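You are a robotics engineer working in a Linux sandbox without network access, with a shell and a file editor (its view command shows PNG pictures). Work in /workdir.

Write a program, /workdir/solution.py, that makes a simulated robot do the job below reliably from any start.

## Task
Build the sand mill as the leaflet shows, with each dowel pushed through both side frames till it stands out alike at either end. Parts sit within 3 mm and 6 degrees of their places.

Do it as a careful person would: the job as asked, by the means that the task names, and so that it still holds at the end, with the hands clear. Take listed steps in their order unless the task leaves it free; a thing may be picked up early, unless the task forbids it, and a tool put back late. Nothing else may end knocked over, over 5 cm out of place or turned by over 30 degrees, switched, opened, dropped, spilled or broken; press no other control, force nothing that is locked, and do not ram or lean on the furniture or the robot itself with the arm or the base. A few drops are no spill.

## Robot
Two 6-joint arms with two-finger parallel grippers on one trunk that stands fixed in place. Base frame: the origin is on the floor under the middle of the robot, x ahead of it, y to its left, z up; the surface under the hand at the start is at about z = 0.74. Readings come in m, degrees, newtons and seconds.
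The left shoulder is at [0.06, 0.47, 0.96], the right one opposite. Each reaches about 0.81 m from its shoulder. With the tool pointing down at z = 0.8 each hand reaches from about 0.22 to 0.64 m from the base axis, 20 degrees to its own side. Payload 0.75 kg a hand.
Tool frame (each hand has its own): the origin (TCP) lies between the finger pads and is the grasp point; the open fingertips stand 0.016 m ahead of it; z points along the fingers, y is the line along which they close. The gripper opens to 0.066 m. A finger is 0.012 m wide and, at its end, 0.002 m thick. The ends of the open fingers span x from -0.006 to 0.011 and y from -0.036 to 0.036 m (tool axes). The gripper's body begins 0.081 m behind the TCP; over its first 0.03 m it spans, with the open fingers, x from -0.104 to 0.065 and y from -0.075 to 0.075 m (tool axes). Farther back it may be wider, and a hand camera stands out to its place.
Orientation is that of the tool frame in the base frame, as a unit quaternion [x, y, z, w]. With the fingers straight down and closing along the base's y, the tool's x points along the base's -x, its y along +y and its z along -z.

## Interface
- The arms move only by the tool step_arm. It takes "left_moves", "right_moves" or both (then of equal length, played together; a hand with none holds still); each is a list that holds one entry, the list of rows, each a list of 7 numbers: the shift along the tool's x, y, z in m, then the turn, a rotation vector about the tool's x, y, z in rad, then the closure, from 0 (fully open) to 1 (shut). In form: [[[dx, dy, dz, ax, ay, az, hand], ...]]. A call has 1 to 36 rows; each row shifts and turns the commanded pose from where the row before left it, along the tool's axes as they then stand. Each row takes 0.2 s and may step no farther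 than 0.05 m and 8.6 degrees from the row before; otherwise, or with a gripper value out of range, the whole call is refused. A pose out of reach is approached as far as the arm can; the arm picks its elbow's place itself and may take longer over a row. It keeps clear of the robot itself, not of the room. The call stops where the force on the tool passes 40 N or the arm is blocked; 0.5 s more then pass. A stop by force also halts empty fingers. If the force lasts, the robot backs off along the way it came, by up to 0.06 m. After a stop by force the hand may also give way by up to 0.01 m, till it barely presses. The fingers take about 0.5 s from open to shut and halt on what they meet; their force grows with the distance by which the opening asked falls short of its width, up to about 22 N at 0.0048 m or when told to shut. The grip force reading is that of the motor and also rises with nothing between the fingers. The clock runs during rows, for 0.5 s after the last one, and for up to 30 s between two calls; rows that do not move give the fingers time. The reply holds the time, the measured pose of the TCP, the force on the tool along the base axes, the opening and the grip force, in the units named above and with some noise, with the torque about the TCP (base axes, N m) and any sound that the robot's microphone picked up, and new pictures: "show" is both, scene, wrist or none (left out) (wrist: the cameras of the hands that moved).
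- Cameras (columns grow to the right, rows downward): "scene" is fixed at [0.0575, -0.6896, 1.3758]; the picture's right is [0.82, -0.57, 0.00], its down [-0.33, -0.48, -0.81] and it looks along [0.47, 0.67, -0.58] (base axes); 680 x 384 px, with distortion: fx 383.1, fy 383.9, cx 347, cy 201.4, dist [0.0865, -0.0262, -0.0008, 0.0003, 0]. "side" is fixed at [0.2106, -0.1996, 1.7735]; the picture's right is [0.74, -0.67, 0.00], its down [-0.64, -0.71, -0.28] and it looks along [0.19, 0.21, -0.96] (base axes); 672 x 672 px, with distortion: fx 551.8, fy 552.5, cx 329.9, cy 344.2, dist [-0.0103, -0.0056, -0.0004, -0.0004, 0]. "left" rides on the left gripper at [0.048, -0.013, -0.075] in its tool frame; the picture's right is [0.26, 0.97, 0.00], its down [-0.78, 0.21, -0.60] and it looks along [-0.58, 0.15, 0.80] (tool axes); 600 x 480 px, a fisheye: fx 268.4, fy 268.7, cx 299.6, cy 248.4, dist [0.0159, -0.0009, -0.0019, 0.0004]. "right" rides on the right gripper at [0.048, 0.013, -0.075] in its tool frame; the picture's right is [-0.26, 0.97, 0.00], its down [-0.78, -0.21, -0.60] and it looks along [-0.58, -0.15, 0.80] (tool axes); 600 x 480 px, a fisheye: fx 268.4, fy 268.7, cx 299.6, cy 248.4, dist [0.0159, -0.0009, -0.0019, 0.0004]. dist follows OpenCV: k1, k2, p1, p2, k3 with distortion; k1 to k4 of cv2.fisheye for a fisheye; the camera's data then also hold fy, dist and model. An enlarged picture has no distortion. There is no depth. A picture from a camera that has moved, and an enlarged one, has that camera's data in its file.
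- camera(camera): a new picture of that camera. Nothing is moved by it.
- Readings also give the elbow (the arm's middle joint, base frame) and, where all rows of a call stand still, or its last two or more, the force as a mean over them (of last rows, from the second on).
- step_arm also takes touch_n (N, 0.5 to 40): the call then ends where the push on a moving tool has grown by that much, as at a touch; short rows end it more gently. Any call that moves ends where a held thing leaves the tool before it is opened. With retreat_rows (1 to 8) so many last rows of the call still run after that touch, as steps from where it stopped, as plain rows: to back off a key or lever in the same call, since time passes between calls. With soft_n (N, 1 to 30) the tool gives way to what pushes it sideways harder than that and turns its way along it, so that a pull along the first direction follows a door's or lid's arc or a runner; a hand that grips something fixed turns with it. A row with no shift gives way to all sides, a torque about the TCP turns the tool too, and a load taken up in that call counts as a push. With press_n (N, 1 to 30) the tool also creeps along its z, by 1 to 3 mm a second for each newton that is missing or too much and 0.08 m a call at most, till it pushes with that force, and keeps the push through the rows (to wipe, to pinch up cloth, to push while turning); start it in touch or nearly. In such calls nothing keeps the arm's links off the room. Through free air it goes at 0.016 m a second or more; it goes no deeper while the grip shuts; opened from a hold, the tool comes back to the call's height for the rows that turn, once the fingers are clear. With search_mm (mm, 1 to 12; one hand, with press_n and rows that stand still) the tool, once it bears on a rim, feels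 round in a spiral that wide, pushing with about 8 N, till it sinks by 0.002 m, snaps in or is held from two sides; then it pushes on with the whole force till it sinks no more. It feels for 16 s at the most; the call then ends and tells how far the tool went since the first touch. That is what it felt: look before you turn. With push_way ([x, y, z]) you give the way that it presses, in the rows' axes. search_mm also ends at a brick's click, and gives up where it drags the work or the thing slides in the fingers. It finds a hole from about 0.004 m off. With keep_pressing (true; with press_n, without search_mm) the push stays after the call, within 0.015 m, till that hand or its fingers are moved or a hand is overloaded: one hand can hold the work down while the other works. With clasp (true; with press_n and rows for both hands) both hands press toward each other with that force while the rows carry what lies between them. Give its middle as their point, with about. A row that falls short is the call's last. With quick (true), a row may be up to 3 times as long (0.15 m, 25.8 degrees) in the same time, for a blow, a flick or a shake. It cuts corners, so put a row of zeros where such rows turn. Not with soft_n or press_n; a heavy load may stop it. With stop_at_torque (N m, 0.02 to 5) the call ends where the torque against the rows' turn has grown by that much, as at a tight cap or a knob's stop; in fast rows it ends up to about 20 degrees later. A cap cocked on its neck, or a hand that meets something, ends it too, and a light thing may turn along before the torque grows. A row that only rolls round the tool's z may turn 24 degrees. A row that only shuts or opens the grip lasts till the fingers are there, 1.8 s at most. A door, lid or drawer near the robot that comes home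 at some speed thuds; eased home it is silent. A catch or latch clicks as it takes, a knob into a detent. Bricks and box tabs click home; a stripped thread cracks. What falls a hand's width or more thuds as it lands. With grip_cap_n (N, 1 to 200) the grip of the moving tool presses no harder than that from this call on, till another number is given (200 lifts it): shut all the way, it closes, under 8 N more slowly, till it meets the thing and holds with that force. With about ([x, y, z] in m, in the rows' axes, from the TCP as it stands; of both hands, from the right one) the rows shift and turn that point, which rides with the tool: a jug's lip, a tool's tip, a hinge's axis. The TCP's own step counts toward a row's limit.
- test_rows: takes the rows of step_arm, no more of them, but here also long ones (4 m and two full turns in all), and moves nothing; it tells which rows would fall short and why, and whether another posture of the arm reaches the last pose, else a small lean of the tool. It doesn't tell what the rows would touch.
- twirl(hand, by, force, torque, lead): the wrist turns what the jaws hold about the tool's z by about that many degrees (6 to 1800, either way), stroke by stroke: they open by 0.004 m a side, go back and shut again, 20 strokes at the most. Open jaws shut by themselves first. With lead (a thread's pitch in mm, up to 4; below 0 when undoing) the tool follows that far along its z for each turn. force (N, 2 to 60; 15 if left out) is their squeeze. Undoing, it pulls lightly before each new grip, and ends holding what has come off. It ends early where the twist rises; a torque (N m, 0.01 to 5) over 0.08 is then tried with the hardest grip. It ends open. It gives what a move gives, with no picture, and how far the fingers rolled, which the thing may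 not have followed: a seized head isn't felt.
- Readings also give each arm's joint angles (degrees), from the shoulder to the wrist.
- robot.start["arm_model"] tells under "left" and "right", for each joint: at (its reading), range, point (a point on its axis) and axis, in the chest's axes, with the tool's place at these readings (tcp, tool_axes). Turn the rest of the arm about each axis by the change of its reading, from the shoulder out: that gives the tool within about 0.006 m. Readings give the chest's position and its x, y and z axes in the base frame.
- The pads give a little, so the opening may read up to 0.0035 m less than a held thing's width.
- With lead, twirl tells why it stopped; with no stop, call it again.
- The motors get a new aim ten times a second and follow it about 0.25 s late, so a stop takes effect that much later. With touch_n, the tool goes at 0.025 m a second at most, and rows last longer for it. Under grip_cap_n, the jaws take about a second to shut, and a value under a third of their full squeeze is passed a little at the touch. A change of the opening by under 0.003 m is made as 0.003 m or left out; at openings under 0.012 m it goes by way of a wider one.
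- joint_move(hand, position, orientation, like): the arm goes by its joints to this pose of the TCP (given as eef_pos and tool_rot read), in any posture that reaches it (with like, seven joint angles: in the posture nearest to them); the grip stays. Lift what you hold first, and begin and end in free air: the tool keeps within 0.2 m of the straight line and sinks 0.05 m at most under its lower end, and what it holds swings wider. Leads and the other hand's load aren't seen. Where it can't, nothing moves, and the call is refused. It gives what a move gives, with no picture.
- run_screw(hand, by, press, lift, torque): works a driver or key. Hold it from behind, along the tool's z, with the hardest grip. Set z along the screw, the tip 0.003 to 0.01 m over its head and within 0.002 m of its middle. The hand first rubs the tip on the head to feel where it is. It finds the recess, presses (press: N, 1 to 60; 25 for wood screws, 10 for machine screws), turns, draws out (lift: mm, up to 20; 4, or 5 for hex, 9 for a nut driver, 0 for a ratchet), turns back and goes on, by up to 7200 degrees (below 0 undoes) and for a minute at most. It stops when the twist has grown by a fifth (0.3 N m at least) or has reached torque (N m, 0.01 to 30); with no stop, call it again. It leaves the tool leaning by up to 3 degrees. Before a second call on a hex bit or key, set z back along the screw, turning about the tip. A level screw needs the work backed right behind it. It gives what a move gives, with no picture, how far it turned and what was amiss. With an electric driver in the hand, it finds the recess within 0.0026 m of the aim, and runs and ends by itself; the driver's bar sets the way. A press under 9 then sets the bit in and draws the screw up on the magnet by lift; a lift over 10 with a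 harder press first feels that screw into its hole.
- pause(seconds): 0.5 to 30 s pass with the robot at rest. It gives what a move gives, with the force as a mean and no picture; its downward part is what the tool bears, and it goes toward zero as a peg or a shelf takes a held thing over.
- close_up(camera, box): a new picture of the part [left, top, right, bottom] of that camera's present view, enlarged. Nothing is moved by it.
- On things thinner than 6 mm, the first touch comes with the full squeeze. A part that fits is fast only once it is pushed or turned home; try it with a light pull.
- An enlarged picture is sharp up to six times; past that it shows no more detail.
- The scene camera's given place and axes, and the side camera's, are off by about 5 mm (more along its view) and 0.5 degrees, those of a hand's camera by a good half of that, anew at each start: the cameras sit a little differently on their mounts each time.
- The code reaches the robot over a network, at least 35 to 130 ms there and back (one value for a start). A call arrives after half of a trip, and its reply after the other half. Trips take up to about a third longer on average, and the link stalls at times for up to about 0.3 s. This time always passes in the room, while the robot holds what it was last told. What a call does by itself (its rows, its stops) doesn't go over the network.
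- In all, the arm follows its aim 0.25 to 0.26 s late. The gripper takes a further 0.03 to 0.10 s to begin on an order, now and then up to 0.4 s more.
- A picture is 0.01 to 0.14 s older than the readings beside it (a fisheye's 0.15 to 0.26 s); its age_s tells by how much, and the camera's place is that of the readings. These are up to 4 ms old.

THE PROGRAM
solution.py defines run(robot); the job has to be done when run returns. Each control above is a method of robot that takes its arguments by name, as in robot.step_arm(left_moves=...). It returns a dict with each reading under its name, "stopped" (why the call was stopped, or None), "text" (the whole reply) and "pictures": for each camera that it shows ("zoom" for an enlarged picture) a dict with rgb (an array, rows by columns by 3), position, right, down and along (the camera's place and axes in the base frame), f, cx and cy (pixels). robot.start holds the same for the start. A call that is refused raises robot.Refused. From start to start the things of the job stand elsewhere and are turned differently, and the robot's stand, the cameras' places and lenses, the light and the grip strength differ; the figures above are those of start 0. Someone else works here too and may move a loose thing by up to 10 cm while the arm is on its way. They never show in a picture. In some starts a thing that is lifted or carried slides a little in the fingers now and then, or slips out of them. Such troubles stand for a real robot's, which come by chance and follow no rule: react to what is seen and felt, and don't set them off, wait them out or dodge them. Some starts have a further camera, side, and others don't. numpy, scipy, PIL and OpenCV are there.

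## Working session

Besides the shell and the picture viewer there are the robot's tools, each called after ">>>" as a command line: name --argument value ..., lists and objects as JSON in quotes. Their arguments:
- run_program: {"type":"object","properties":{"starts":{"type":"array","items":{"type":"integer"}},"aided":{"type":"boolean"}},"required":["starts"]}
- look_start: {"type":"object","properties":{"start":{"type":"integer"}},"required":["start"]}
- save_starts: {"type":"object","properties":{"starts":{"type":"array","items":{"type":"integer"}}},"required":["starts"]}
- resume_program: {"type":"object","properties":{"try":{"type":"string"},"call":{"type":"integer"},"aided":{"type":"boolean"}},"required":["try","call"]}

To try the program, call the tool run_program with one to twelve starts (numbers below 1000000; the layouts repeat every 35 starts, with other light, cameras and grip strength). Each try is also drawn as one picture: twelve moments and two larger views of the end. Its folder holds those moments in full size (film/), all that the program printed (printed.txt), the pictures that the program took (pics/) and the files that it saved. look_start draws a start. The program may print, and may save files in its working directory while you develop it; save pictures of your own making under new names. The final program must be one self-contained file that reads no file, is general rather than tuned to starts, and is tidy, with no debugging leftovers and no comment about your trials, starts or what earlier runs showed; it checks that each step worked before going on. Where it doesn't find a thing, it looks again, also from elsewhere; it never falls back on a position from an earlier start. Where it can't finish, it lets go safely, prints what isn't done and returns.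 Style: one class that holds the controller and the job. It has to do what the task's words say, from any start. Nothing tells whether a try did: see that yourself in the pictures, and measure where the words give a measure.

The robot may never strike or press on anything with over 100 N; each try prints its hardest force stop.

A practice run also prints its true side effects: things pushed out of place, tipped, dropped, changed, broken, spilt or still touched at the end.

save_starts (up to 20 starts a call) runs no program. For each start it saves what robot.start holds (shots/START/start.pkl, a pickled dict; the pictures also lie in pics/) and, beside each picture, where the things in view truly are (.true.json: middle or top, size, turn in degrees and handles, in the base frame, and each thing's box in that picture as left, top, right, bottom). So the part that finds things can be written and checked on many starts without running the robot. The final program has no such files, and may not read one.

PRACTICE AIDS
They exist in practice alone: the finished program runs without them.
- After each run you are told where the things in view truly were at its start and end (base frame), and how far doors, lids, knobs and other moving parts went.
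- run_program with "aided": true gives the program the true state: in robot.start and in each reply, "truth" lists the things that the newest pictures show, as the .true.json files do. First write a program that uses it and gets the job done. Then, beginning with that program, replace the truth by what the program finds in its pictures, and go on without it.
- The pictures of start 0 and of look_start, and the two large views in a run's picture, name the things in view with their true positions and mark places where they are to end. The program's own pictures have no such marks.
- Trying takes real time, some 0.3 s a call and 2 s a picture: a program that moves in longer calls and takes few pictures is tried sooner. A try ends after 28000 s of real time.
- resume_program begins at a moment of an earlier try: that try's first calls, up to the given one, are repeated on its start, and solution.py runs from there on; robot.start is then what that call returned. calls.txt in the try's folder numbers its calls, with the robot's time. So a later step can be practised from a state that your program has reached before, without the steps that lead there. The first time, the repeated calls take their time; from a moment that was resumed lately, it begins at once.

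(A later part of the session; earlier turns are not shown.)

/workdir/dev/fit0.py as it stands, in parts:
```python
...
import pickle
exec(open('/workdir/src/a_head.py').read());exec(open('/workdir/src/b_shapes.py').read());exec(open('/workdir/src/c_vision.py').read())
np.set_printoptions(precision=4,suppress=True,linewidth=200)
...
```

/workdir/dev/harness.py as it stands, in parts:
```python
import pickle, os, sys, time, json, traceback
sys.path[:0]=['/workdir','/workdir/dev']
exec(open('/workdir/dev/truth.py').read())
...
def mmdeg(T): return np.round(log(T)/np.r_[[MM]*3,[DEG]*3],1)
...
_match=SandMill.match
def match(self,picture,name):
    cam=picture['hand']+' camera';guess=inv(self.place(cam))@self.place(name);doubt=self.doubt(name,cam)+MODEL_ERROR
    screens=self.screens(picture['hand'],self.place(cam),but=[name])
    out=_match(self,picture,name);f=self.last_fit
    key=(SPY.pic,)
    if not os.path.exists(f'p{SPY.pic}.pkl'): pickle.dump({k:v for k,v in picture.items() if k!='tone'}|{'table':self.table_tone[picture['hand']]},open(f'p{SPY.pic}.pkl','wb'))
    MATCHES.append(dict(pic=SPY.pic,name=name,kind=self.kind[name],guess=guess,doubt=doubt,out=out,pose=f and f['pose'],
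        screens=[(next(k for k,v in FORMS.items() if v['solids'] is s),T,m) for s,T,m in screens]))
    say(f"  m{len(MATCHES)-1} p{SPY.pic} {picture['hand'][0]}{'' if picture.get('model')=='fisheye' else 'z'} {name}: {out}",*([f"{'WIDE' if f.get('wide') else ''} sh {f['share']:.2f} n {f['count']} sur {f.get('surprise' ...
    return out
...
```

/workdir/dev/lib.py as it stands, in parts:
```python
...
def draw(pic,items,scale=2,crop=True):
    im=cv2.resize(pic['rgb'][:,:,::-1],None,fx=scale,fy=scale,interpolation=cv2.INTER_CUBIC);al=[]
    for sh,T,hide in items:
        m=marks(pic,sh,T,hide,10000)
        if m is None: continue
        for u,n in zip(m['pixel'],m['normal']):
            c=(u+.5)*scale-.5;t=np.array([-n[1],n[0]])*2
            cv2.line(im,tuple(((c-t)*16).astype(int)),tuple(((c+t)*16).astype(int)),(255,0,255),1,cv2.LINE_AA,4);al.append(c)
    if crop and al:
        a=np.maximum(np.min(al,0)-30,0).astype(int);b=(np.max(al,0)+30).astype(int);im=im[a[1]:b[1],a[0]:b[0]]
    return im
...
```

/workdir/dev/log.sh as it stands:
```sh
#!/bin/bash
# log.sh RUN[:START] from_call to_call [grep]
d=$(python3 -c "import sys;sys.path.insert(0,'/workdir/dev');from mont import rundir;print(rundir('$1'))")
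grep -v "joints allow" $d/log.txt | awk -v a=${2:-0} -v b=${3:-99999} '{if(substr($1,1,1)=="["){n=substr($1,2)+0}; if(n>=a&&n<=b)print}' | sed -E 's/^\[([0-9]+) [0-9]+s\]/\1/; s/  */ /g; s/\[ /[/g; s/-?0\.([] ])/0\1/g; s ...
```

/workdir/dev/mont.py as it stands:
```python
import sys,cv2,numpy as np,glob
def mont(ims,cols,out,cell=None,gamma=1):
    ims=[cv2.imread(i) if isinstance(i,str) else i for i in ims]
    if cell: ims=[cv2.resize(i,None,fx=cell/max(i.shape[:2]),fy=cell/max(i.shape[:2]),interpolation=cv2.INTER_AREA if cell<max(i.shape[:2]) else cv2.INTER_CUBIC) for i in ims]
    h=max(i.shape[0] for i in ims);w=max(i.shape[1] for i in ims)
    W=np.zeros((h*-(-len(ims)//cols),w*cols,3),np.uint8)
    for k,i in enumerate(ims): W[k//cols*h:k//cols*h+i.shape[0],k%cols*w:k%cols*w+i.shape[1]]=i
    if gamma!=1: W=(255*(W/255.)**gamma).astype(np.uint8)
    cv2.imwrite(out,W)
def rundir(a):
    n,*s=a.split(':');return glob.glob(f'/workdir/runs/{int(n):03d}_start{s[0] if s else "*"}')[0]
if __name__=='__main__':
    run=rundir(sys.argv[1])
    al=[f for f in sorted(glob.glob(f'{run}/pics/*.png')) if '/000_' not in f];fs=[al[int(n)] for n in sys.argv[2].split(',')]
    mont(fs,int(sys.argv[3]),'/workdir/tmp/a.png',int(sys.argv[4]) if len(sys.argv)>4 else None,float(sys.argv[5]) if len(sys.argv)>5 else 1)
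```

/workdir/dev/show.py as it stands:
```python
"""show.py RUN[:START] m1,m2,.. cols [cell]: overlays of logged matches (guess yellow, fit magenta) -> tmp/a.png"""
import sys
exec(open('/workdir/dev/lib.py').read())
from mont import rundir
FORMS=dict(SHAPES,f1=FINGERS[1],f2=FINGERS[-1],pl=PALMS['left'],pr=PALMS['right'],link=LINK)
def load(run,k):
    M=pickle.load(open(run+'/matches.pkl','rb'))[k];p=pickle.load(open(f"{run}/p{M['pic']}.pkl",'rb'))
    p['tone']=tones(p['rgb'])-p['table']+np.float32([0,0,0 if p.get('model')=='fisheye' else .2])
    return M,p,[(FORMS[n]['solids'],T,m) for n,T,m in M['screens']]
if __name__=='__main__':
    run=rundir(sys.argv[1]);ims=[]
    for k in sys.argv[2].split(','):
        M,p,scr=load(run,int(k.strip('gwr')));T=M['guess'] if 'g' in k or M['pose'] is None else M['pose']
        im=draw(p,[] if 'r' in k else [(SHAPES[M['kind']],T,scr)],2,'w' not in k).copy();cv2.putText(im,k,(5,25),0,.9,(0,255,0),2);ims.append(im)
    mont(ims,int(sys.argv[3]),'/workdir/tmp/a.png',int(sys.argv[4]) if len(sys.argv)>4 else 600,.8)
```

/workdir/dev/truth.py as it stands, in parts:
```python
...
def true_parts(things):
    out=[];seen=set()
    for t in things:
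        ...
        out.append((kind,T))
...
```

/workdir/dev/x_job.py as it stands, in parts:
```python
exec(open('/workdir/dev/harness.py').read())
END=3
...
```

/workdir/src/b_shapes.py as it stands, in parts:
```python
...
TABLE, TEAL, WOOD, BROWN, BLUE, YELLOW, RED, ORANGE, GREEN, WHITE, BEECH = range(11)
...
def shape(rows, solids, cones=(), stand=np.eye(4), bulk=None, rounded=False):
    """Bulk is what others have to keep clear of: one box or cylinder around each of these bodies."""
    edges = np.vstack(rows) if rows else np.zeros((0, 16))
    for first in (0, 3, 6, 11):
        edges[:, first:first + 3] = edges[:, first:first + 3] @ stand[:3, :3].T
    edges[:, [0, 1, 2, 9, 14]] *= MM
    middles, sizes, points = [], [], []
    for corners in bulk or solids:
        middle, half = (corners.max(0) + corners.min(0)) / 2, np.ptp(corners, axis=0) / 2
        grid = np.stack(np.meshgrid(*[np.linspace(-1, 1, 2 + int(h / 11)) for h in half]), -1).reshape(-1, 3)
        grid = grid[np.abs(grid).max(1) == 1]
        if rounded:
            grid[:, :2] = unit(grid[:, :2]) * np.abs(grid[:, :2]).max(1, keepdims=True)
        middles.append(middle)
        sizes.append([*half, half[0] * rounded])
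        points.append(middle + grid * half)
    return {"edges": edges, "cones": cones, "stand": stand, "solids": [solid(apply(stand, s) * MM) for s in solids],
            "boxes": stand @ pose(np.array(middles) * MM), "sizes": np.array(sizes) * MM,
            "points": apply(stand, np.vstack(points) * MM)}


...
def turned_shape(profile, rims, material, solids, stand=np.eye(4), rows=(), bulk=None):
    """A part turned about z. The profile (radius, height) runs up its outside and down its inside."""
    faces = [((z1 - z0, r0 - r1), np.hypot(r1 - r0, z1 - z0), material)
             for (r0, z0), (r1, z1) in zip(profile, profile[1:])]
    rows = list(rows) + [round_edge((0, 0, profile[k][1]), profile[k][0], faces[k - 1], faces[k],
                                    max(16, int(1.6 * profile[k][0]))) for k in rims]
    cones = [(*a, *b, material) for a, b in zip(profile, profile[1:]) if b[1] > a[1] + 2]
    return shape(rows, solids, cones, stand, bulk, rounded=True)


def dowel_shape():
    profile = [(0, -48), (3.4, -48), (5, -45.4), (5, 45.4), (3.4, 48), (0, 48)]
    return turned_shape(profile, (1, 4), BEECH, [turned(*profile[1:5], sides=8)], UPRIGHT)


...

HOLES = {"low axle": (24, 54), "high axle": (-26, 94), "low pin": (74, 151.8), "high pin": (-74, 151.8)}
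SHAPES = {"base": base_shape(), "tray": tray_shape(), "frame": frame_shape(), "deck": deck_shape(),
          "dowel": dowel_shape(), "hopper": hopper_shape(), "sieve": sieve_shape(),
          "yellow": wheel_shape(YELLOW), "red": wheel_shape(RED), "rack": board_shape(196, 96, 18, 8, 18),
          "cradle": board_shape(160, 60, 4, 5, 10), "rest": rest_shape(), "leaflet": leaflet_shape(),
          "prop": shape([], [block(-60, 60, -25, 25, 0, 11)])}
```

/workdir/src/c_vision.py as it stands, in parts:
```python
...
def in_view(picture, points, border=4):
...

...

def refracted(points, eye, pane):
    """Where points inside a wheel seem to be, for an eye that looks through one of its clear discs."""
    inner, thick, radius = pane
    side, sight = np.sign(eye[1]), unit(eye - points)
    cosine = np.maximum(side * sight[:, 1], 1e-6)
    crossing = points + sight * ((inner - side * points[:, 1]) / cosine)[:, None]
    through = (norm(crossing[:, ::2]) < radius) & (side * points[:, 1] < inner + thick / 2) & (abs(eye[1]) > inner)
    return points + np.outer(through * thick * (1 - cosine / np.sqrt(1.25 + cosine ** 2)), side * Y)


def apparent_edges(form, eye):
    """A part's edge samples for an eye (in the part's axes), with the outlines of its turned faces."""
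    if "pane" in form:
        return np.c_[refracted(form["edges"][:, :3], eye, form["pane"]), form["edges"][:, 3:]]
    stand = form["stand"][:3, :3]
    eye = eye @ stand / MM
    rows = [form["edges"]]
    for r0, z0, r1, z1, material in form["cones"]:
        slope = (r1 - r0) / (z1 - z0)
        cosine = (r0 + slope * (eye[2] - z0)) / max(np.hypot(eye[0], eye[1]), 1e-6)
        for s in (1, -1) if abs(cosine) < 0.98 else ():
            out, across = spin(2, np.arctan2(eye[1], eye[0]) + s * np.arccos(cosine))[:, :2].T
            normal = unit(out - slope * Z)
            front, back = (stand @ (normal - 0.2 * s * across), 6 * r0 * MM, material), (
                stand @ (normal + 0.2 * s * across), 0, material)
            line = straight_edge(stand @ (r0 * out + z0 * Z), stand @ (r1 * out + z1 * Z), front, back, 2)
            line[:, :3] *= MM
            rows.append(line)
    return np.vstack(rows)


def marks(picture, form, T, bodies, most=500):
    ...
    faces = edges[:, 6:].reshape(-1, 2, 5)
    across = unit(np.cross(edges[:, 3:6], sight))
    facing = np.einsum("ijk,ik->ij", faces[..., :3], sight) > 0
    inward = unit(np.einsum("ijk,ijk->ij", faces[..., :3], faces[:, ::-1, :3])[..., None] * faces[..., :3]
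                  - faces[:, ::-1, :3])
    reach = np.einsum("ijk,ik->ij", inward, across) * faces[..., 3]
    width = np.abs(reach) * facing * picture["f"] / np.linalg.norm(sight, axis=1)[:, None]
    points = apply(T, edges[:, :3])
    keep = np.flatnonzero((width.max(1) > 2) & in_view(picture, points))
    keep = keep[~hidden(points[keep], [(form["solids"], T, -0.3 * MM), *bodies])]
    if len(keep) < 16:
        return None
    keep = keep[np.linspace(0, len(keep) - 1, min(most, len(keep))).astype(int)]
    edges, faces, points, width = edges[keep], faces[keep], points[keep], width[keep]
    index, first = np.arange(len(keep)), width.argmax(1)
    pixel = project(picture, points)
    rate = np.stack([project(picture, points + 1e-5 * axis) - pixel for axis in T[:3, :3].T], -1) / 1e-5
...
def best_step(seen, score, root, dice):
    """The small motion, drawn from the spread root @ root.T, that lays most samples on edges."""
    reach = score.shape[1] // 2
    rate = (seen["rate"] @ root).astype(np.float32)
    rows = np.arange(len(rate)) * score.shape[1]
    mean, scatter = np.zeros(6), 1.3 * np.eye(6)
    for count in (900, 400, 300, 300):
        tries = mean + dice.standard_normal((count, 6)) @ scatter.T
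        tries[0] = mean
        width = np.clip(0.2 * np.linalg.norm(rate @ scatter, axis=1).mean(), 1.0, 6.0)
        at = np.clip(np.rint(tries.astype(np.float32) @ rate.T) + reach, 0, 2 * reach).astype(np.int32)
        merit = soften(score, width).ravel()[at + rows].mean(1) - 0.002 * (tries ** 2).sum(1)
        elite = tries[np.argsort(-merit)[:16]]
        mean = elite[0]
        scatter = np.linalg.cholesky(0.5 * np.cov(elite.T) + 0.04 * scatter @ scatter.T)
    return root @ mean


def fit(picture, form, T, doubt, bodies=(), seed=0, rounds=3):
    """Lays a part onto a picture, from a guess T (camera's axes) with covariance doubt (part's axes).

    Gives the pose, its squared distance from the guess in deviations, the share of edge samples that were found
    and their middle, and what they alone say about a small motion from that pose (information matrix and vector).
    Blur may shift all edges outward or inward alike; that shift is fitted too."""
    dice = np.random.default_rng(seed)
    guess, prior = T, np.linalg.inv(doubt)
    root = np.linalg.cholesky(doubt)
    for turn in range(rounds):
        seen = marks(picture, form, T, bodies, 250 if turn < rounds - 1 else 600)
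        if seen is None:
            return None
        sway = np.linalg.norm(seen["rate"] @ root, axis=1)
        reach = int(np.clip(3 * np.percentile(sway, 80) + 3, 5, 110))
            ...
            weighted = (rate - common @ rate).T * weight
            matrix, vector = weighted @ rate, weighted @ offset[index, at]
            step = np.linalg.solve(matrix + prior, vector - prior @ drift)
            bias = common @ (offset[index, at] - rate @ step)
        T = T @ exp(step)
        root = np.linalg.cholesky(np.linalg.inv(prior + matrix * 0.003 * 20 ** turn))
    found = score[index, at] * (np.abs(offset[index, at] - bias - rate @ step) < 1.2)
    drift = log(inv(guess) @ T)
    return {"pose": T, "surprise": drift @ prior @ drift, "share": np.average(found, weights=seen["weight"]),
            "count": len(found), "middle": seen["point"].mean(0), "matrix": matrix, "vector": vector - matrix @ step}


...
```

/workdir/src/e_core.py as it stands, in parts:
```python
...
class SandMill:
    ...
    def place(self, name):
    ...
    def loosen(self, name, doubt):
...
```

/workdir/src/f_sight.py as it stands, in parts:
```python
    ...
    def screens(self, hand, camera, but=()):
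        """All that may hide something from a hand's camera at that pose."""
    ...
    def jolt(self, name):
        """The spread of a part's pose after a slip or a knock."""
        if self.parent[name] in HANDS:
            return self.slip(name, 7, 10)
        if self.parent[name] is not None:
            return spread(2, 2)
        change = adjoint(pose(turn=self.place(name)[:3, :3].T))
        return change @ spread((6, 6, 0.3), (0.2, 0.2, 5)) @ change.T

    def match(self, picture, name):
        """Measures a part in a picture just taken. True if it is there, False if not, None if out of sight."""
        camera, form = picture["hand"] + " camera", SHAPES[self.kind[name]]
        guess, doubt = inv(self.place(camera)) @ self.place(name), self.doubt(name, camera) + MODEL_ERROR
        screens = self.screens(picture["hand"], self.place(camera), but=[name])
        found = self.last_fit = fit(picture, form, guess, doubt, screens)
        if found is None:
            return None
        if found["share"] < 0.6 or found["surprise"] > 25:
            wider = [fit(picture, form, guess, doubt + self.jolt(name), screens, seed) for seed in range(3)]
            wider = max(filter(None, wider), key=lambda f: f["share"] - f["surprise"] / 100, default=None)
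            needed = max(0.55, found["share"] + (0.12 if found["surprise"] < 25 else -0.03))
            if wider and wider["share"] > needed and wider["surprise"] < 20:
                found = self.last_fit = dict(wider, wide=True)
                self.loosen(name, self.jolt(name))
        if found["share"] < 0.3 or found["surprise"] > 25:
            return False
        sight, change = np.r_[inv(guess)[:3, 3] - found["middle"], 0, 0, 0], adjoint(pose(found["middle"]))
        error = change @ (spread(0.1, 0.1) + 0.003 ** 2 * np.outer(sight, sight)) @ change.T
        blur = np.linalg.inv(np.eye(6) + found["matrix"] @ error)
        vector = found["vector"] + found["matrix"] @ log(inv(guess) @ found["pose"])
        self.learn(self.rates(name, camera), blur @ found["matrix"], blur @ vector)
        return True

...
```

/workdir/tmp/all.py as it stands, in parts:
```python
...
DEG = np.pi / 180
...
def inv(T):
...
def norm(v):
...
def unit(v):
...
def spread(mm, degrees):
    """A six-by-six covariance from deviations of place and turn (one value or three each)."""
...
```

>>> run_program --starts '[38,73]' --aided true

```text
start 38: the program ran to its end; ended at 73 s after 38 calls; force stops 0; side effects: none; picture: runs/031_start38/film.png
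truly, at the start (base frame, m): mill base middle [0.363, -0.075, 0.749], turned -1.0 degrees; catch tray middle [0.322, 0.147, 0.753], turned 10.0 degrees; side frame middle [0.616, 0.26, 0.836], turned -89.0 degrees; side frame middle [0.562, 0.259, 0.836], turned -89.0 degrees; paddle wheel middle [0.442, 0.037, 0.768], turned -67.0 degrees; paddle wheel middle [0.568, -0.096, 0.768], turned 69.0 degrees; dowel middle [0.269, -0.219, 0.755], turned -75.0 degrees; dowel middle [0.28, -0.261, 0.755], turned -75.0 degrees; dowel middle [0.292, -0.304, 0.755], turned -75.0 degrees; dowel middle [0.303, -0.346, 0.755], turned -75.0 degrees; top deck middle [0.524, -0.309, 0.755], turned -69.0 degrees; sand hopper middle [0.364, 0.425, 0.762], turned -180.0 degrees; sand sieve middle [0.441, 0.375, 0.75], turned -111.0 degrees; wheel cradle middle [0.405, -0.27, 0.745], turned -90.0 degrees; dowel rest middle [0.286, -0.282, 0.748], turned -75.0 degrees; deck rest middle [0.524, -0.309, 0.746], turned -69.0 degrees
truly, at the end (base frame, m): mill base middle [0.363, -0.075, 0.749], turned -1.0 degrees; catch tray middle [0.322, 0.147, 0.753], turned 10.0 degrees; side frame middle [0.616, 0.26, 0.836], turned -89.0 degrees; side frame middle [0.562, 0.259, 0.836], turned -89.0 degrees; paddle wheel middle [0.551, -0.176, 0.768], turned -17.0 degrees; paddle wheel middle [0.568, -0.096, 0.768], turned 69.0 degrees; dowel middle [0.269, -0.219, 0.755], turned -75.0 degrees; dowel middle [0.28, -0.261, 0.755], turned -75.0 degrees; dowel middle [0.292, -0.304, 0.755], turned -75.0 degrees; dowel middle [0.303, -0.346, 0.755], turned -75.0 degrees; top deck middle [0.524, -0.309, 0.755], turned -69.0 degrees; sand hopper middle [0.364, 0.425, 0.762], turned -180.0 degrees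; sand sieve middle [0.441, 0.375, 0.75], turned -111.0 degrees; deck rest middle [0.524, -0.309, 0.746], turned -69.0 degrees; wheel cradle middle [0.405, -0.27, 0.745], turned -90.0 degrees; dowel rest middle [0.286, -0.282, 0.748], turned -75.0 degrees
saved init call 10 t 30.9
saved wheels call 18 t 41.5
FAILED Setback("the yellow didn't stay where it was put")

start 73: the program ran to its end; ended at 329 s after 225 calls; force stops 0; side effects: sand mill yellow wheel is still touched; sand mill dowel is still touched; picture: runs/031_start73/film.png
truly, at the start (base frame, m): mill base middle [0.363, -0.075, 0.749], turned -1.0 degrees; catch tray middle [0.322, 0.147, 0.753], turned 10.0 degrees; side frame middle [0.616, 0.261, 0.836], turned -89.0 degrees; side frame middle [0.562, 0.259, 0.836], turned -89.0 degrees; paddle wheel middle [0.441, 0.037, 0.768], turned -67.0 degrees; paddle wheel middle [0.568, -0.096, 0.768], turned 69.0 degrees; dowel middle [0.269, -0.219, 0.755], turned -75.0 degrees; dowel middle [0.28, -0.261, 0.755], turned -75.0 degrees; dowel middle [0.292, -0.304, 0.755], turned -75.0 degrees; dowel middle [0.303, -0.346, 0.755], turned -75.0 degrees; top deck middle [0.524, -0.309, 0.755], turned -69.0 degrees; sand hopper middle [0.364, 0.425, 0.762], turned -180.0 degrees; sand sieve middle [0.441, 0.375, 0.75], turned -111.0 degrees; dowel rest middle [0.286, -0.282, 0.748], turned -75.0 degrees; wheel cradle middle [0.405, -0.27, 0.745], turned -90.0 degrees; deck rest middle [0.524, -0.309, 0.746], turned -69.0 degrees
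truly, at the end (base frame, m): mill base middle [0.364, -0.075, 0.749], turned -1.0 degrees; catch tray middle [0.322, 0.147, 0.753], turned 10.0 degrees; side frame middle [0.363, -0.1, 0.836], turned -1.0 degrees; side frame middle [0.365, -0.052, 0.836], turned -1.0 degrees; paddle wheel middle [0.388, -0.076, 0.813], turned -1.0 degrees; paddle wheel middle [0.568, -0.096, 0.768], turned 69.0 degrees; dowel middle [0.389, -0.018, 0.811], turned -163.0 degrees; dowel middle [0.28, -0.262, 0.755], turned -75.0 degrees; dowel middle [0.292, -0.304, 0.755], turned -75.0 degrees; dowel middle [0.304, -0.347, 0.755], turned -75.0 degrees; top deck middle [0.524, -0.309, 0.755], turned -69.0 degrees; sand hopper middle [0.364, 0.425, 0.762], turned -180.0 degrees; sand sieve middle [0.441, 0.375, 0.75], turned -111.0 degrees; wheel cradle middle [0.405, -0.27, 0.745], turned -90.0 degrees; dowel rest middle [0.286, -0.283, 0.748], turned -75.0 degrees; deck rest middle [0.524, -0.309, 0.746], turned -69.0 degrees
saved init call 11 t 31.7
saved wheels call 19 t 40.6
saved yellow call 39 t 67.6
saved f1 call 74 t 120.6
saved f2 call 126 t 199.4
FAILED Setback('a small move leads out of reach')
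```

```bash
cd /workdir && dev/log.sh 31:38 24 9999 | head -30; a=$(grep "pair" runs/031_start73/log.txt | head -1 | sed -E 's/^\[([0-9]+).*/\1/'); dev/log.sh 31:73 $((a+20)) 9999 | head -120
```

```text
26 m8 p11 r yellow 0.69 n184 s18 [-0.9 1.4 1.4 0.1 0.1 0 ]
27 trim right [3. -0.4 -21.1 -0.2 0.2 0.1] -> [1.3 0.3 0.6 -0.1 0 0.1]
28 -> right tcp [428.44 27.74 775.2 ] open 54.1 F [-0.5, 0.5, -0.2] grip 33.3
29 check_hold right 2 3
30 m9 p12 r yellow 0.70 n162 s1 [-0.6 1.7 1.2 0.2 0 -0.4]
32 check_hold right
33 m10 p13 r yellow 0.70 n162 s0 [0 0.1 0 0 0.1 0 ]
35 let_go right
38 m11 p14 r yellow: False 0.49 n191 s67 [-4.3 2. -1.9 -0.5 -8.1 1.6]
38 Traceback (most recent call last):
<run_path>.Setback: the yellow didn't stay where it was put
187 m83 p63 l frame 1 0.84 n48 s1 [-0.2 0.4 -0.1 0 0.2 0 ]
187 m84 p63 l frame 2 0.92 n277 s2 [0 -0.5 0.1 -0.1 0.1 0 ]
187 m85 p63 l yellow 0.68 n37 s7 [-0.4 0.2 1.5 -0.1 0.8 0.5]
188 m86 p64 lz frame 1 0.87 n49 s7 [-0.6 -0.2 -0.1 0 0.2 0 ]
188 m87 p64 lz frame 2 0.96 n162 s2 [-0.2 -0.1 -0.1 -0.1 0 0 ]
188 m88 p64 lz yellow 0.71 n38 s13 [-0.1 1. -0.3 0.7 -0.6 -0.2]
189 m89 p65 r frame 1 0.88 n242 s1 [0 0.2 0.1 0 0 -0.1]
189 m90 p65 r frame 2 0.73 n127 s0 [0 0 0.1 0 0 0 ]
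189 m91 p65 r yellow 0.76 n102 s5 [-0.1 -0.2 -0.4 -0.1 -0.2 0.1]
190 m92 p66 rz frame 1 0.62 n27 s8 [0.2 0.3 0.1 0.3 0 -0.2]
190 m93 p66 rz frame 2 0.53 n56 s0 [0.1 0 0 0 0 0 ]
190 m94 p66 rz yellow 0.76 n102 s6 [0.2 0.1 -0.2 0.1 -0.4 0.1]
190 lined up 0.80 ((0.23), (-0.33))
191 trim right [0.2 -0.8 -0.2 -0.4 -0.1 0.2] -> [0.3 0.3 0.4 0.2 0 -0.1]
191 limit_grip left 4
193 -> left tcp [387.9 63.44 814.22] open 9.3 F [-0.7, 0.0, -0.9] grip 5.2
193 limit_grip right 4
195 -> right tcp [392.49 -75.15 842.81] open 39.7 F [-0.3, -0.4, -1.5] grip 4.8
195 line_up left 80 ['frame 1', 'frame 2']
197 m95 p67 r frame 1 0.84 n243 s1 [-0.1 -0.2 0.2 -0.1 0.1 0 ]
197 m96 p67 r frame 2 0.68 n122 s0 [0 0 0.1 -0.1 0 0 ]
197 m97 p67 r dowel 1 0.87 n80 s1 [0.6 0.7 -0.3 0.2 0 0.5]
198 m98 p68 rz frame 1: None
198 m99 p68 rz frame 2 0.64 n78 s1 [0.1 0 0.1 0 0 0 ]
198 m100 p68 rz dowel 1 0.63 n37 s5 [-0.5 0 0 0.1 0 0.2]
199 m101 p69 l frame 1 0.86 n48 s2 [-0.1 0.4 -0.2 0 0.1 0 ]
199 m102 p69 l frame 2 0.91 n276 s2 [-0.2 -0.4 -0.1 0 0 0 ]
199 m103 p69 l dowel 1 0.78 n94 s0 [0.1 -0.2 -0.1 0 0 0 ]
200 m104 p70 lz frame 1 0.88 n42 s6 [-0.5 -0.2 -0.1 0 0.1 0 ]
200 m105 p70 lz frame 2 0.95 n160 s2 [-0.2 -0.1 -0.2 0 0 0 ]
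200 m106 p70 lz dowel 1 0.86 n45 s2 [-0.1 0 0.3 0.2 0 0.1]
200 lined up 0.45 ((0.85), (80.55))
201 feed r0.0 [2.8 -79.3 -1. 0 -0.6 -0.2] [-1.6, 0.9, 0.2] [1.8, 1.6, -1.2]
202 feed r0.0 [1.6 -77.4 -1.7 -0.1 -0.5 -0.3] [-1.4, 0.6, 0.7] [1.0, 1.1, -0.6]
203 feed r0.0 [0.5 -74.6 -1.3 -0.3 -0.1 0 ] [-2.8, 0.9, 0.9] [0.6, 0.7, -0.8]
204 m107 p71 r base: False 0.14 n35 s0 [-0.1 -0.1 0 0 0 0 ]
204 m108 p71 r frame 1 0.79 n242 s0 [-0.1 -0.2 0 0 0.1 0 ]
204 m109 p71 r frame 2 0.64 n123 s0 [-0.1 0 0 0 0 0 ]
204 m110 p71 r dowel 1 0.92 n69 s1 [0.4 -0.5 0.2 -0.2 0 -0.5]
204 m111 p71 r yellow 0.66 n102 s1 [0.1 -0.1 -0.3 -0.1 0 0 ]
205 m112 p72 l base 0.66 n105 s2 [0.2 -0.2 0.4 -0.1 0 0.1]
205 m113 p72 l frame 1 0.87 n48 s0 [-0.1 0.1 -0.1 0 0 0 ]
205 m114 p72 l frame 2 0.91 n299 s0 [0.1 0 0.1 0 0 0 ]
205 m115 p72 l dowel 1 0.80 n92 s2 [0.4 -0.7 -0.3 -0.2 0 -0.1]
205 m116 p72 l yellow 0.63 n35 s6 [-0.2 0.1 0.7 0.2 0.3 0 ]
205 FED [1.2 -76. -1.3 -0.6 -0.1 -0.5] lean [(0.0), (0.0)] base [363.2 -74.8 -0.8] [0.1 -0.3 0.9]
206 feed r0.0 [0.5 -73.9 -1.7 -0.4 -0.2 0.1] [-2.3, 0.4, 0.9] [0.5, 1.5, -0.2]
207 feed r0.0 [-0.3 -71.6 -0.9 -0.2 0 0 ] [-0.9, 1.6, 1.9] [0.6, 0.5, -0.8]
208 feed r0.0 [0.5 -69.5 -0.3 0 0 0 ] [-0.8, 1.9, 0.9] [0.9, 1.1, -1.1]
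209 m117 p73 r base: False 0.20 n35 s0 [0.2 0.2 0 0 0 0 ]
209 m118 p73 r frame 1 0.85 n242 s0 [0.2 0.1 0.1 0 0 0 ]
209 m119 p73 r frame 2 0.67 n119 s0 [-0.1 0.1 0.1 0 0 0 ]
209 m120 p73 r dowel 1 0.91 n63 s4 [-0.7 -0.9 0.2 -0.3 0 -0.3]
209 m121 p73 r yellow 0.70 n102 s1 [0.4 -0.2 -0.5 -0.3 -0.2 -0.1]
210 m122 p74 l base 0.76 n81 s0 [-0.2 0 0.1 0 0 0 ]
210 m123 p74 l frame 1 0.89 n55 s0 [0 0.1 0.1 0 0.1 0 ]
210 m124 p74 l frame 2 0.91 n307 s1 [-0.1 -0.1 -0.1 0 -0.1 0 ]
210 m125 p74 l dowel 1 0.75 n90 s0 [-0.1 0 0.1 0.2 0 0.1]
210 m126 p74 l yellow 0.59 n36 s5 [-0.3 0.2 0.8 0.2 0.1 0.1]
210 FED [-0.2 -70.2 -0.1 -0.1 0 -0.2] lean [(-0.0), (0.0)] base [363.3 -74.7 -0.8] [-0.3 -0.2 0.9]
211 feed r0.0 [0.3 -68. 0 0.1 -0.2 -0.2] [-1.4, 2.0, 0.7] [1.2, 0.5, -0.6]
212 feed r0.0 [0.5 -65.8 -0.8 0.1 0 -0.2] [-2.3, 2.5, 1.2] [0.3, 1.4, -1.5]
213 feed r0.0 [0.6 -62.9 -0.9 0 -0.2 0 ] [-1.6, 1.5, 1.1] [1.4, 0.7, -0.6]
214 m127 p75 r base: False 0.16 n35 s0 [0.1 0 0 0 0 0 ]
214 m128 p75 r frame 1 0.84 n242 s0 [0 -0.1 0.2 -0.1 0 0 ]
214 m129 p75 r frame 2 0.65 n124 s1 [0.1 -0.1 0.7 1.6 0 0 ]
214 m130 p75 r dowel 1 0.92 n59 s1 [-0.1 0.4 0 0.4 0 0.2]
214 m131 p75 r yellow 0.70 n100 s1 [0.4 -0.1 -0.5 -0.1 -0.1 0.1]
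215 m132 p76 l base 0.57 n93 s0 [-0.2 0 -0.1 0 0 0 ]
215 m133 p76 l frame 1 0.85 n53 s0 [0 0.2 0 0 0 0 ]
215 m134 p76 l frame 2 0.92 n299 s6 [-0.1 -0.2 -0.6 -0.1 -0.1 0 ]
215 m135 p76 l dowel 1 0.77 n85 s0 [-0.2 -0.1 0.2 0.3 0 0.2]
215 m136 p76 l yellow WIDE 0.67 n29 s1 [-0.6 0.2 3.4 -2.8 2.5 0.4]
215 FED [1.1 -63.4 -1. 0.9 -0.2 0.8] lean [(0.1), (-1.5)] base [363.2 -74.9 -0.8] [-3.1 -1.1 1.7]
216 feed r0.0 [4.1 -61.7 -2. -0.2 -0.6 -0.1] [-1.0, 1.3, 0.5] [0.9, 0.5, -1.0]
217 feed r0.0 [3.7 -59.4 -1.9 -0.2 -0.4 -0.3] [-1.0, 1.4, 0.1] [0.4, 0.5, 0.2]
218 feed r0.0 [1.9 -57. -1.1 -0.1 -0.4 -0.1] [-2.1, 0.8, 1.2] [0.1, 0.8, -0.3]
219 m137 p77 r base 0.37 n52 s0 [-0.1 0.4 0 0 0 0 ]
219 m138 p77 r frame 1 0.85 n239 s0 [-0.1 -0.1 0.1 0.1 0 0 ]
219 m139 p77 r frame 2 0.66 n122 s2 [-0.1 -0.3 -0.1 -0.1 -0.1 -0.1]
219 m140 p77 r dowel 1 0.91 n54 s1 [-0.2 -0.1 0.4 0.3 0 0.7]
219 m141 p77 r yellow WIDE 0.71 n100 s1 [1.1 0 -3.7 2.8 -2.6 -0.5]
220 m142 p78 l base 0.72 n58 s1 [0.1 -0.1 0.1 0 0 0.1]
220 m143 p78 l frame 1 0.82 n57 s0 [0.1 0 0.1 0 0 0 ]
220 m144 p78 l frame 2 0.90 n315 s3 [-0.3 -0.2 -0.3 0 0 0 ]
220 m145 p78 l dowel 1 0.69 n78 s1 [-0.4 -0.2 0.5 0.9 0 0.7]
220 m146 p78 l yellow 0.61 n34 s5 [-0.5 0.1 0.9 0.2 0.2 0 ]
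220 FED [0.9 -57.3 -0.6 1.2 -0.3 1. ] lean [(0.1), (-1.4)] base [363.1 -74.8 -0.8] [-0.6 -1. 0.8]
221 feed r0.0 [5.1 -55.7 -1.9 -0.2 -0.5 -0.3] [-1.9, 2.2, 0.4] [1.2, 0.5, -0.8]
222 feed r0.0 [3.9 -54.7 -3.5 -0.6 -0.4 -0.4] [-2.8, 3.0, -0.8] [1.0, -0.4, -1.1]
223 feed r0.0 [2.4 -54.2 -3.2 -0.3 -0.2 -0.1] [-2.1, 3.8, -0.2] [0.3, -1.5, 0.4]
224 m147 p79 r base: False 0.10 n58 s0 [0.5 -0.3 -0.1 0 0 0 ]
224 m148 p79 r frame 1 0.80 n259 s1 [0.5 -0.2 0.2 0 0 -0.1]
224 m149 p79 r frame 2 0.67 n120 s7 [0.5 -0.4 -0.1 -0.6 0.2 -0.1]
224 m150 p79 r dowel 1 0.92 n51 s2 [-1.1 0.5 0.1 0.6 0 1.6]
224 m151 p79 r yellow 0.71 n102 s1 [0.3 0 -0.4 0 -0.1 0.2]
225 m152 p80 l base 0.76 n72 s1 [-0.3 0.3 0 0 0.1 0 ]
225 m153 p80 l frame 1 0.90 n47 s0 [-0.1 0 0 0 0 0 ]
225 m154 p80 l frame 2 0.90 n339 s4 [-0.1 -0.2 0.3 0.1 0.1 0.1]
225 m155 p80 l dowel 1 0.81 n74 s4 [-0.5 -0.7 0.8 1.2 0 1.1]
225 m156 p80 l yellow 0.56 n35 s2 [-0.2 0 0.4 -0.1 0.1 -0.2]
225 FED [1.5 -54.6 -1. 1. -0.1 2.7] lean [(0.0), (-1.0)] base [363.9 -74.9 -0.9] [-1. 0.4 0.2]
225 Traceback (most recent call last):
<run_path>.Setback: a small move leads out of reach
```

```bash
cd /workdir && sed -i 's/(255,0,255),1,cv2.LINE_AA,4)/(255,0,255) if scale>2 else (0,255,0),1 if scale>2 else 2,cv2.LINE_AA,4)/' dev/lib.py && python3 dev/show.py 31:73 88w,94w,106w,100w 2 900
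```

```text
(no output)
```

View /workdir/tmp/a.png

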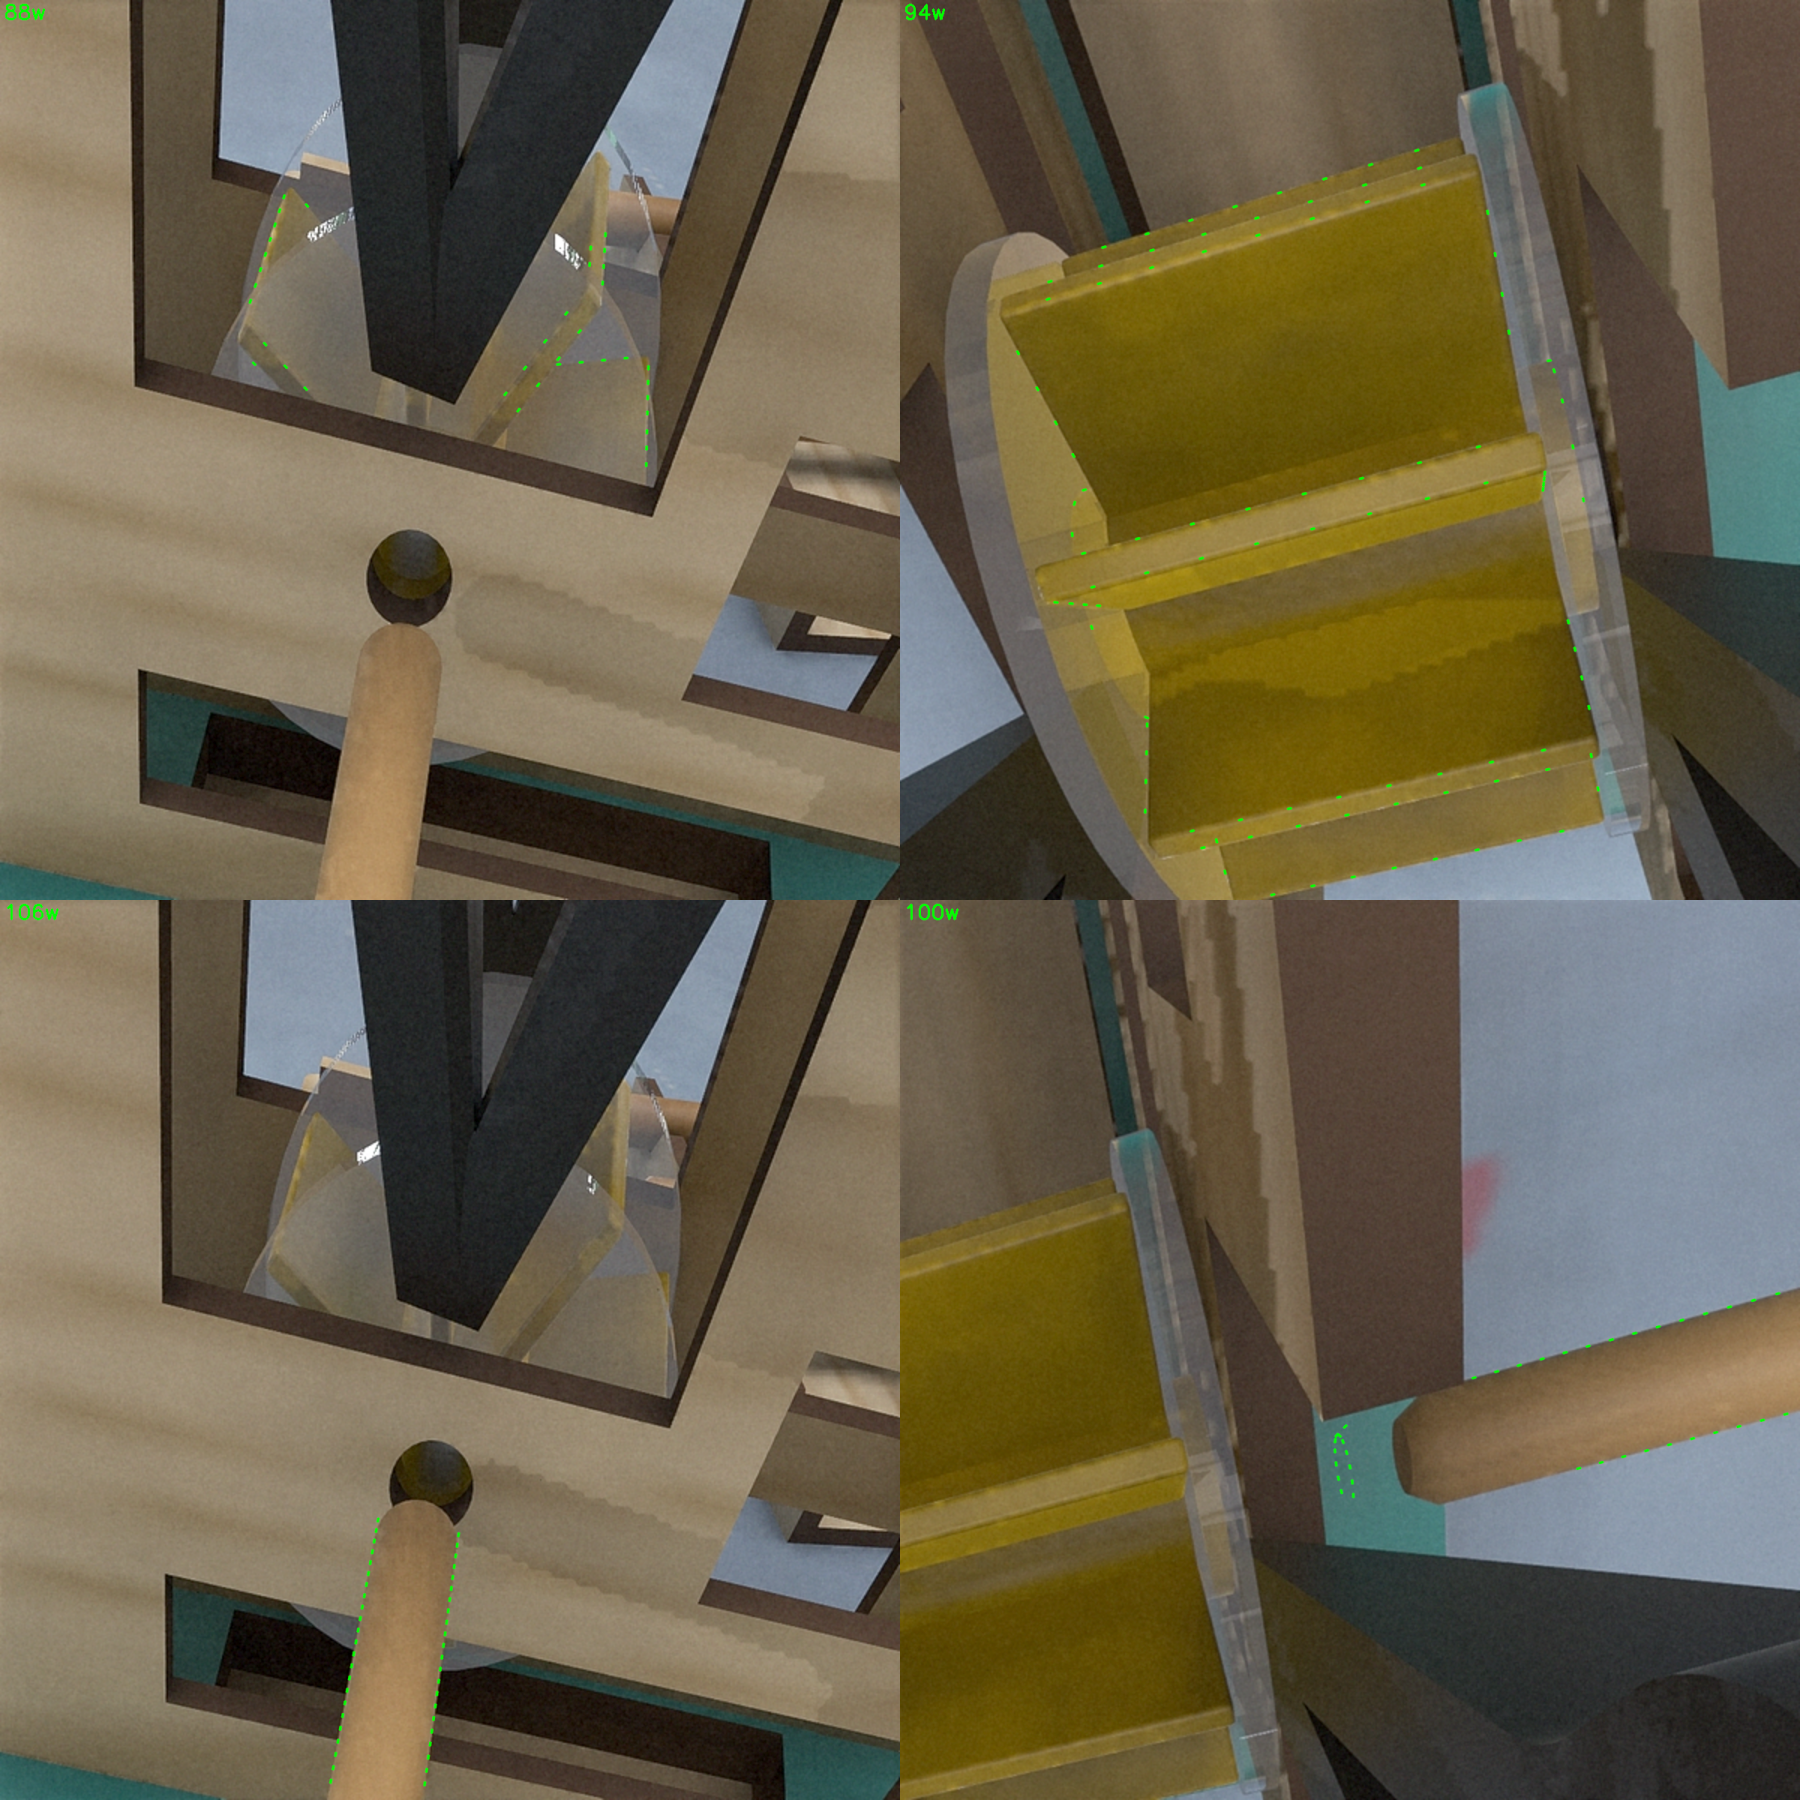

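```bash
cd /workdir && python3 - <<'EOF'
import sys;sys.path.insert(0,'/workdir/dev');from sub import *
sub('src/b_shapes.py','turned_shape(profile, (1, 4), BEECH','turned_shape(profile, (1, 2, 3, 4), BEECH',
'np.hypot(r1 - r0, z1 - z0), material)','np.hypot(r1 - r0, z1 - z0) + 8 * (r0 != r1 and z0 != z1), material)',
'max(16, int(1.6 * profile[k][0]))','max(20, int(1.6 * profile[k][0]))')
f='src/c_vision.py'
cut(f,'def refracted(','def apparent_edges','''def refracted(edges, eye, pane):
    """Where a wheel's edges seem to be, for an eye that looks through one of its clear discs."""
    inner, thick, radius = pane
    edges = edges[(np.abs(edges[:, 1]) < inner + thick / 4) | (edges[:, 1] * (eye[1] - edges[:, 1]) > 0)]
    side, sight = np.sign(eye[1]), unit(eye - edges[:, :3])
    cosine, depth = np.maximum(side * sight[:, 1], 1e-6), inner - side * edges[:, 1]
    crossing = edges[:, :3] + sight * (depth / cosine)[:, None]
    through = (norm(crossing[:, ::2]) < radius) & (depth > -thick / 4) & (abs(eye[1]) > inner)
    edges[:, 1] += through * side * thick * (1 - cosine / np.sqrt(1.25 + cosine ** 2))
    return edges


''')
sub(f,'return np.c_[refracted(form["edges"][:, :3], eye, form["pane"]), form["edges"][:, 3:]]','return refracted(form["edges"], eye, form["pane"])',
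'''    keep = np.flatnonzero((width.max(1) > 2) & in_view(picture, points))''',
'''    smooth = facing.all(1) & (np.einsum("ij,ij->i", faces[:, 0, :3], faces[:, 1, :3]) > 0.45) & form["turned"]
    keep = np.flatnonzero((width.max(1) > 2) & ~smooth & in_view(picture, points))''',
'''    mean, scatter = np.zeros(6), 1.3 * np.eye(6)
''','''    leverage = np.einsum("ij,ji->i", rate, np.linalg.solve(rate.T @ rate + 30 * np.eye(6), rate.T))
    weight = np.minimum(1 + leverage / leverage.mean(), 8)
    mean, scatter = np.zeros(6), 1.3 * np.eye(6)
''',
'''ravel()[at + rows].mean(1) - 0.002''','''ravel()[at + rows] @ (weight / weight.sum()) - 0.002''',
'''    Gives the pose, its squared distance from the guess in deviations, the share of edge samples that were found
    and their middle, and what they alone say about a small motion from that pose (information matrix and vector).
    Blur may shift all edges outward or inward alike; that shift is fitted too."""''',
'''    Gives the pose, its squared distance from the guess in deviations, the share of edge samples that were found
    (of all, and of those that fix the worst-found direction), their number and middle, and what they alone say
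    about a small motion from that pose (information matrix and vector).
    Blur may shift all edges outward or inward alike; that shift is fitted too."""''',
'''    return {"pose": T, "surprise": drift @ prior @ drift, "share": np.average(found, weights=seen["weight"]),
            "count": len(found), "middle": seen["point"].mean(0), "matrix": matrix, "vector": vector - matrix @ step}
''','''    hoped, got = ((rate.T * w * seen["weight"]) @ rate + np.linalg.inv(spread(0.7, 1.5)) for w in (1, found))
    return {"pose": T, "surprise": drift @ prior @ drift, "share": np.average(found, weights=seen["weight"]),
            "weakest": np.linalg.eigvals(np.linalg.solve(hoped, got)).real.min(), "count": len(found),
            "middle": seen["point"].mean(0), "matrix": matrix, "vector": vector - matrix @ step, "jolted": False}


def refit(picture, form, T, doubt, jolt, bodies):
    """Like fit; where the result is poor, it looks farther afield and takes what is clearly better."""
    def merit(found):
        return found["share"] + 0.5 * found["weakest"] - min(found["surprise"], 60) / 150

    near = fit(picture, form, T, doubt, bodies)
    if near is None or (near["share"] > 0.6 and near["weakest"] > 0.35 and near["surprise"] < 25):
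        return near
    far = max(filter(None, (fit(picture, form, T, doubt + jolt, bodies, seed) for seed in range(3))), key=merit, default=near)
    margin = 0.06 + 1.2 / np.sqrt(min(near["count"], far["count"])) * (near["surprise"] < 25)
    return dict(far, jolted=True) if far["share"] > 0.5 and merit(far) > merit(near) + margin else near
''')
sub('src/b_shapes.py','''return {"edges": edges, "cones": cones, "stand": stand, "solids"''','''return {"edges": edges, "cones": cones, "turned": rounded, "stand": stand,
            "solids"''')
f='src/f_sight.py'
cut(f,'        screens = self.screens(picture["hand"], self.place(camera), but=[name])\n        found','        sight, change','''        screens = self.screens(picture["hand"], self.place(camera), but=[name])
        found = self.last_fit = refit(picture, form, guess, doubt, self.jolt(name), screens)
        if found is None:
            return None
        if found["share"] < 0.3 or found["surprise"] > 25:
            return False
        if found["jolted"]:
            self.loosen(name, self.jolt(name))
''')
sub(f,'''        return change @ spread((6, 6, 0.3), (0.2, 0.2, 5)) @ change.T''','''        roll = np.r_[np.cross(Y, self.place(name)[2, :3]) * 0.028, Y] * 15 * DEG * (self.kind[name] in WHEELS)
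        return change @ spread((6, 6, 0.3), (0.2, 0.2, 5)) @ change.T + np.outer(roll, roll)''')
sub('src/b_shapes.py','HOLES = {','WHEELS = ("yellow", "red")\nHOLES = {')
sub('dev/harness.py',"{'WIDE' if f.get('wide') else ''} sh {f['share']:.2f}","{'WIDE' if f.get('jolted') else ''} sh {f['share']:.2f}/{f['weakest']:.2f}","guess=guess,doubt=doubt,out=out","guess=guess,doubt=doubt,jolt=jolt,out=out","    out=_match(self,picture,name)","    jolt=self.jolt(name);out=_match(self,picture,name)")
EOF
cat > tmp/r4.py <<'EOF'
import sys
A=sys.argv[1:];sys.argv=['x']
exec(open('/workdir/dev/show.py').read().split("if __name__")[0])
run=rundir(A[0]);L=pickle.load(open(run+'/matches.pkl','rb'))
for k,M in enumerate(L):
    if M['kind'] not in A[1].split(',') or not int(A[2])<=k<=int(A[3]): continue
    M,p,scr=load(run,k);t=time.time()
    f=refit(p,SHAPES[M['kind']],M['guess'],M['doubt'],M.get('jolt',spread((2,7,2),3)),scr)
    if f: print(k,p['hand'][0],p.get('model')=='fisheye',f['jolted'],'%.2f %.2f n%d s%.0f'%(f['share'],f['weakest'],f['count'],f['surprise']),mmdeg(inv(M['guess'])@f['pose']).round(1),'%.2f'%(time.time()-t))
EOF
python3 tmp/r4.py 31:73 dowel 0 130
```

```text
59 r True False 0.82 0.80 n117 s1 [ 1.2  1.4 -0.4  0.1 -0.   0. ] 0.02
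60 r False False 0.86 0.85 n117 s14 [-0.4  0.7  0.2  0.1 -0.   0.1] 0.01
61 r True False 0.85 0.83 n116 s1 [ 0.2 -0.  -0.3  0.   0.  -0.1] 0.01
62 r True False 0.89 0.88 n66 s0 [-0.1 -0.2  0.1 -0.  -0.  -0.2] 0.01
63 r True False 0.92 0.85 n68 s0 [-0.   0.  -0.2 -0.2 -0.  -0. ] 0.01
64 l True False 0.92 0.88 n77 s6 [-0.8  3.1 -0.3  0.4 -0.2 -0.1] 0.01
65 l False False 0.96 0.87 n77 s6 [ 1.2  0.3 -0.2 -0.2 -0.1 -0.4] 0.01
66 l True False 0.93 0.82 n76 s2 [ 0.5  0.7 -0.3 -0.1 -0.1 -0.3] 0.01
67 l True False 0.89 0.79 n93 s2 [ 0.2  2.6  0.2 -1.2 -0.  -2. ] 0.01
72 l True False 0.95 0.82 n92 s0 [ 0.7  0.5 -0.1  0.1 -0.  -0.2] 0.01
97 r True True 0.91 0.62 n80 s1 [ 0.4 -4.9 -0.1  0.5 -0.   0.8] 0.05
100 r False True 0.88 0.64 n32 s1 [-0.5 -6.9 -0.   0.4 -0.   0.5] 0.05
103 l True False 0.86 0.70 n95 s17 [ 1.2 -1.1 -0.6 -0.4 -0.  -0.6] 0.01
106 l False True 0.90 0.82 n51 s1 [-0.2 -5.6  0.3  0.3 -0.   0.5] 0.05
110 r True False 0.91 0.45 n72 s2 [ 0.4 -0.6  0.3 -0.3 -0.  -0.5] 0.01
115 l True False 0.87 0.74 n94 s6 [ 0.9 -0.7 -0.5 -0.4  0.  -0.6] 0.01
120 r True False 0.94 0.93 n66 s17 [-1.  -2.   0.5 -0.8 -0.  -0.8] 0.01
125 l True False 0.79 0.59 n83 s0 [-0.1 -0.   0.1  0.2  0.   0.2] 0.01
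130 r True False 0.92 0.79 n64 s7 [-0.5 -1.4  0.5 -0.4 -0.  -0.6] 0.01
```

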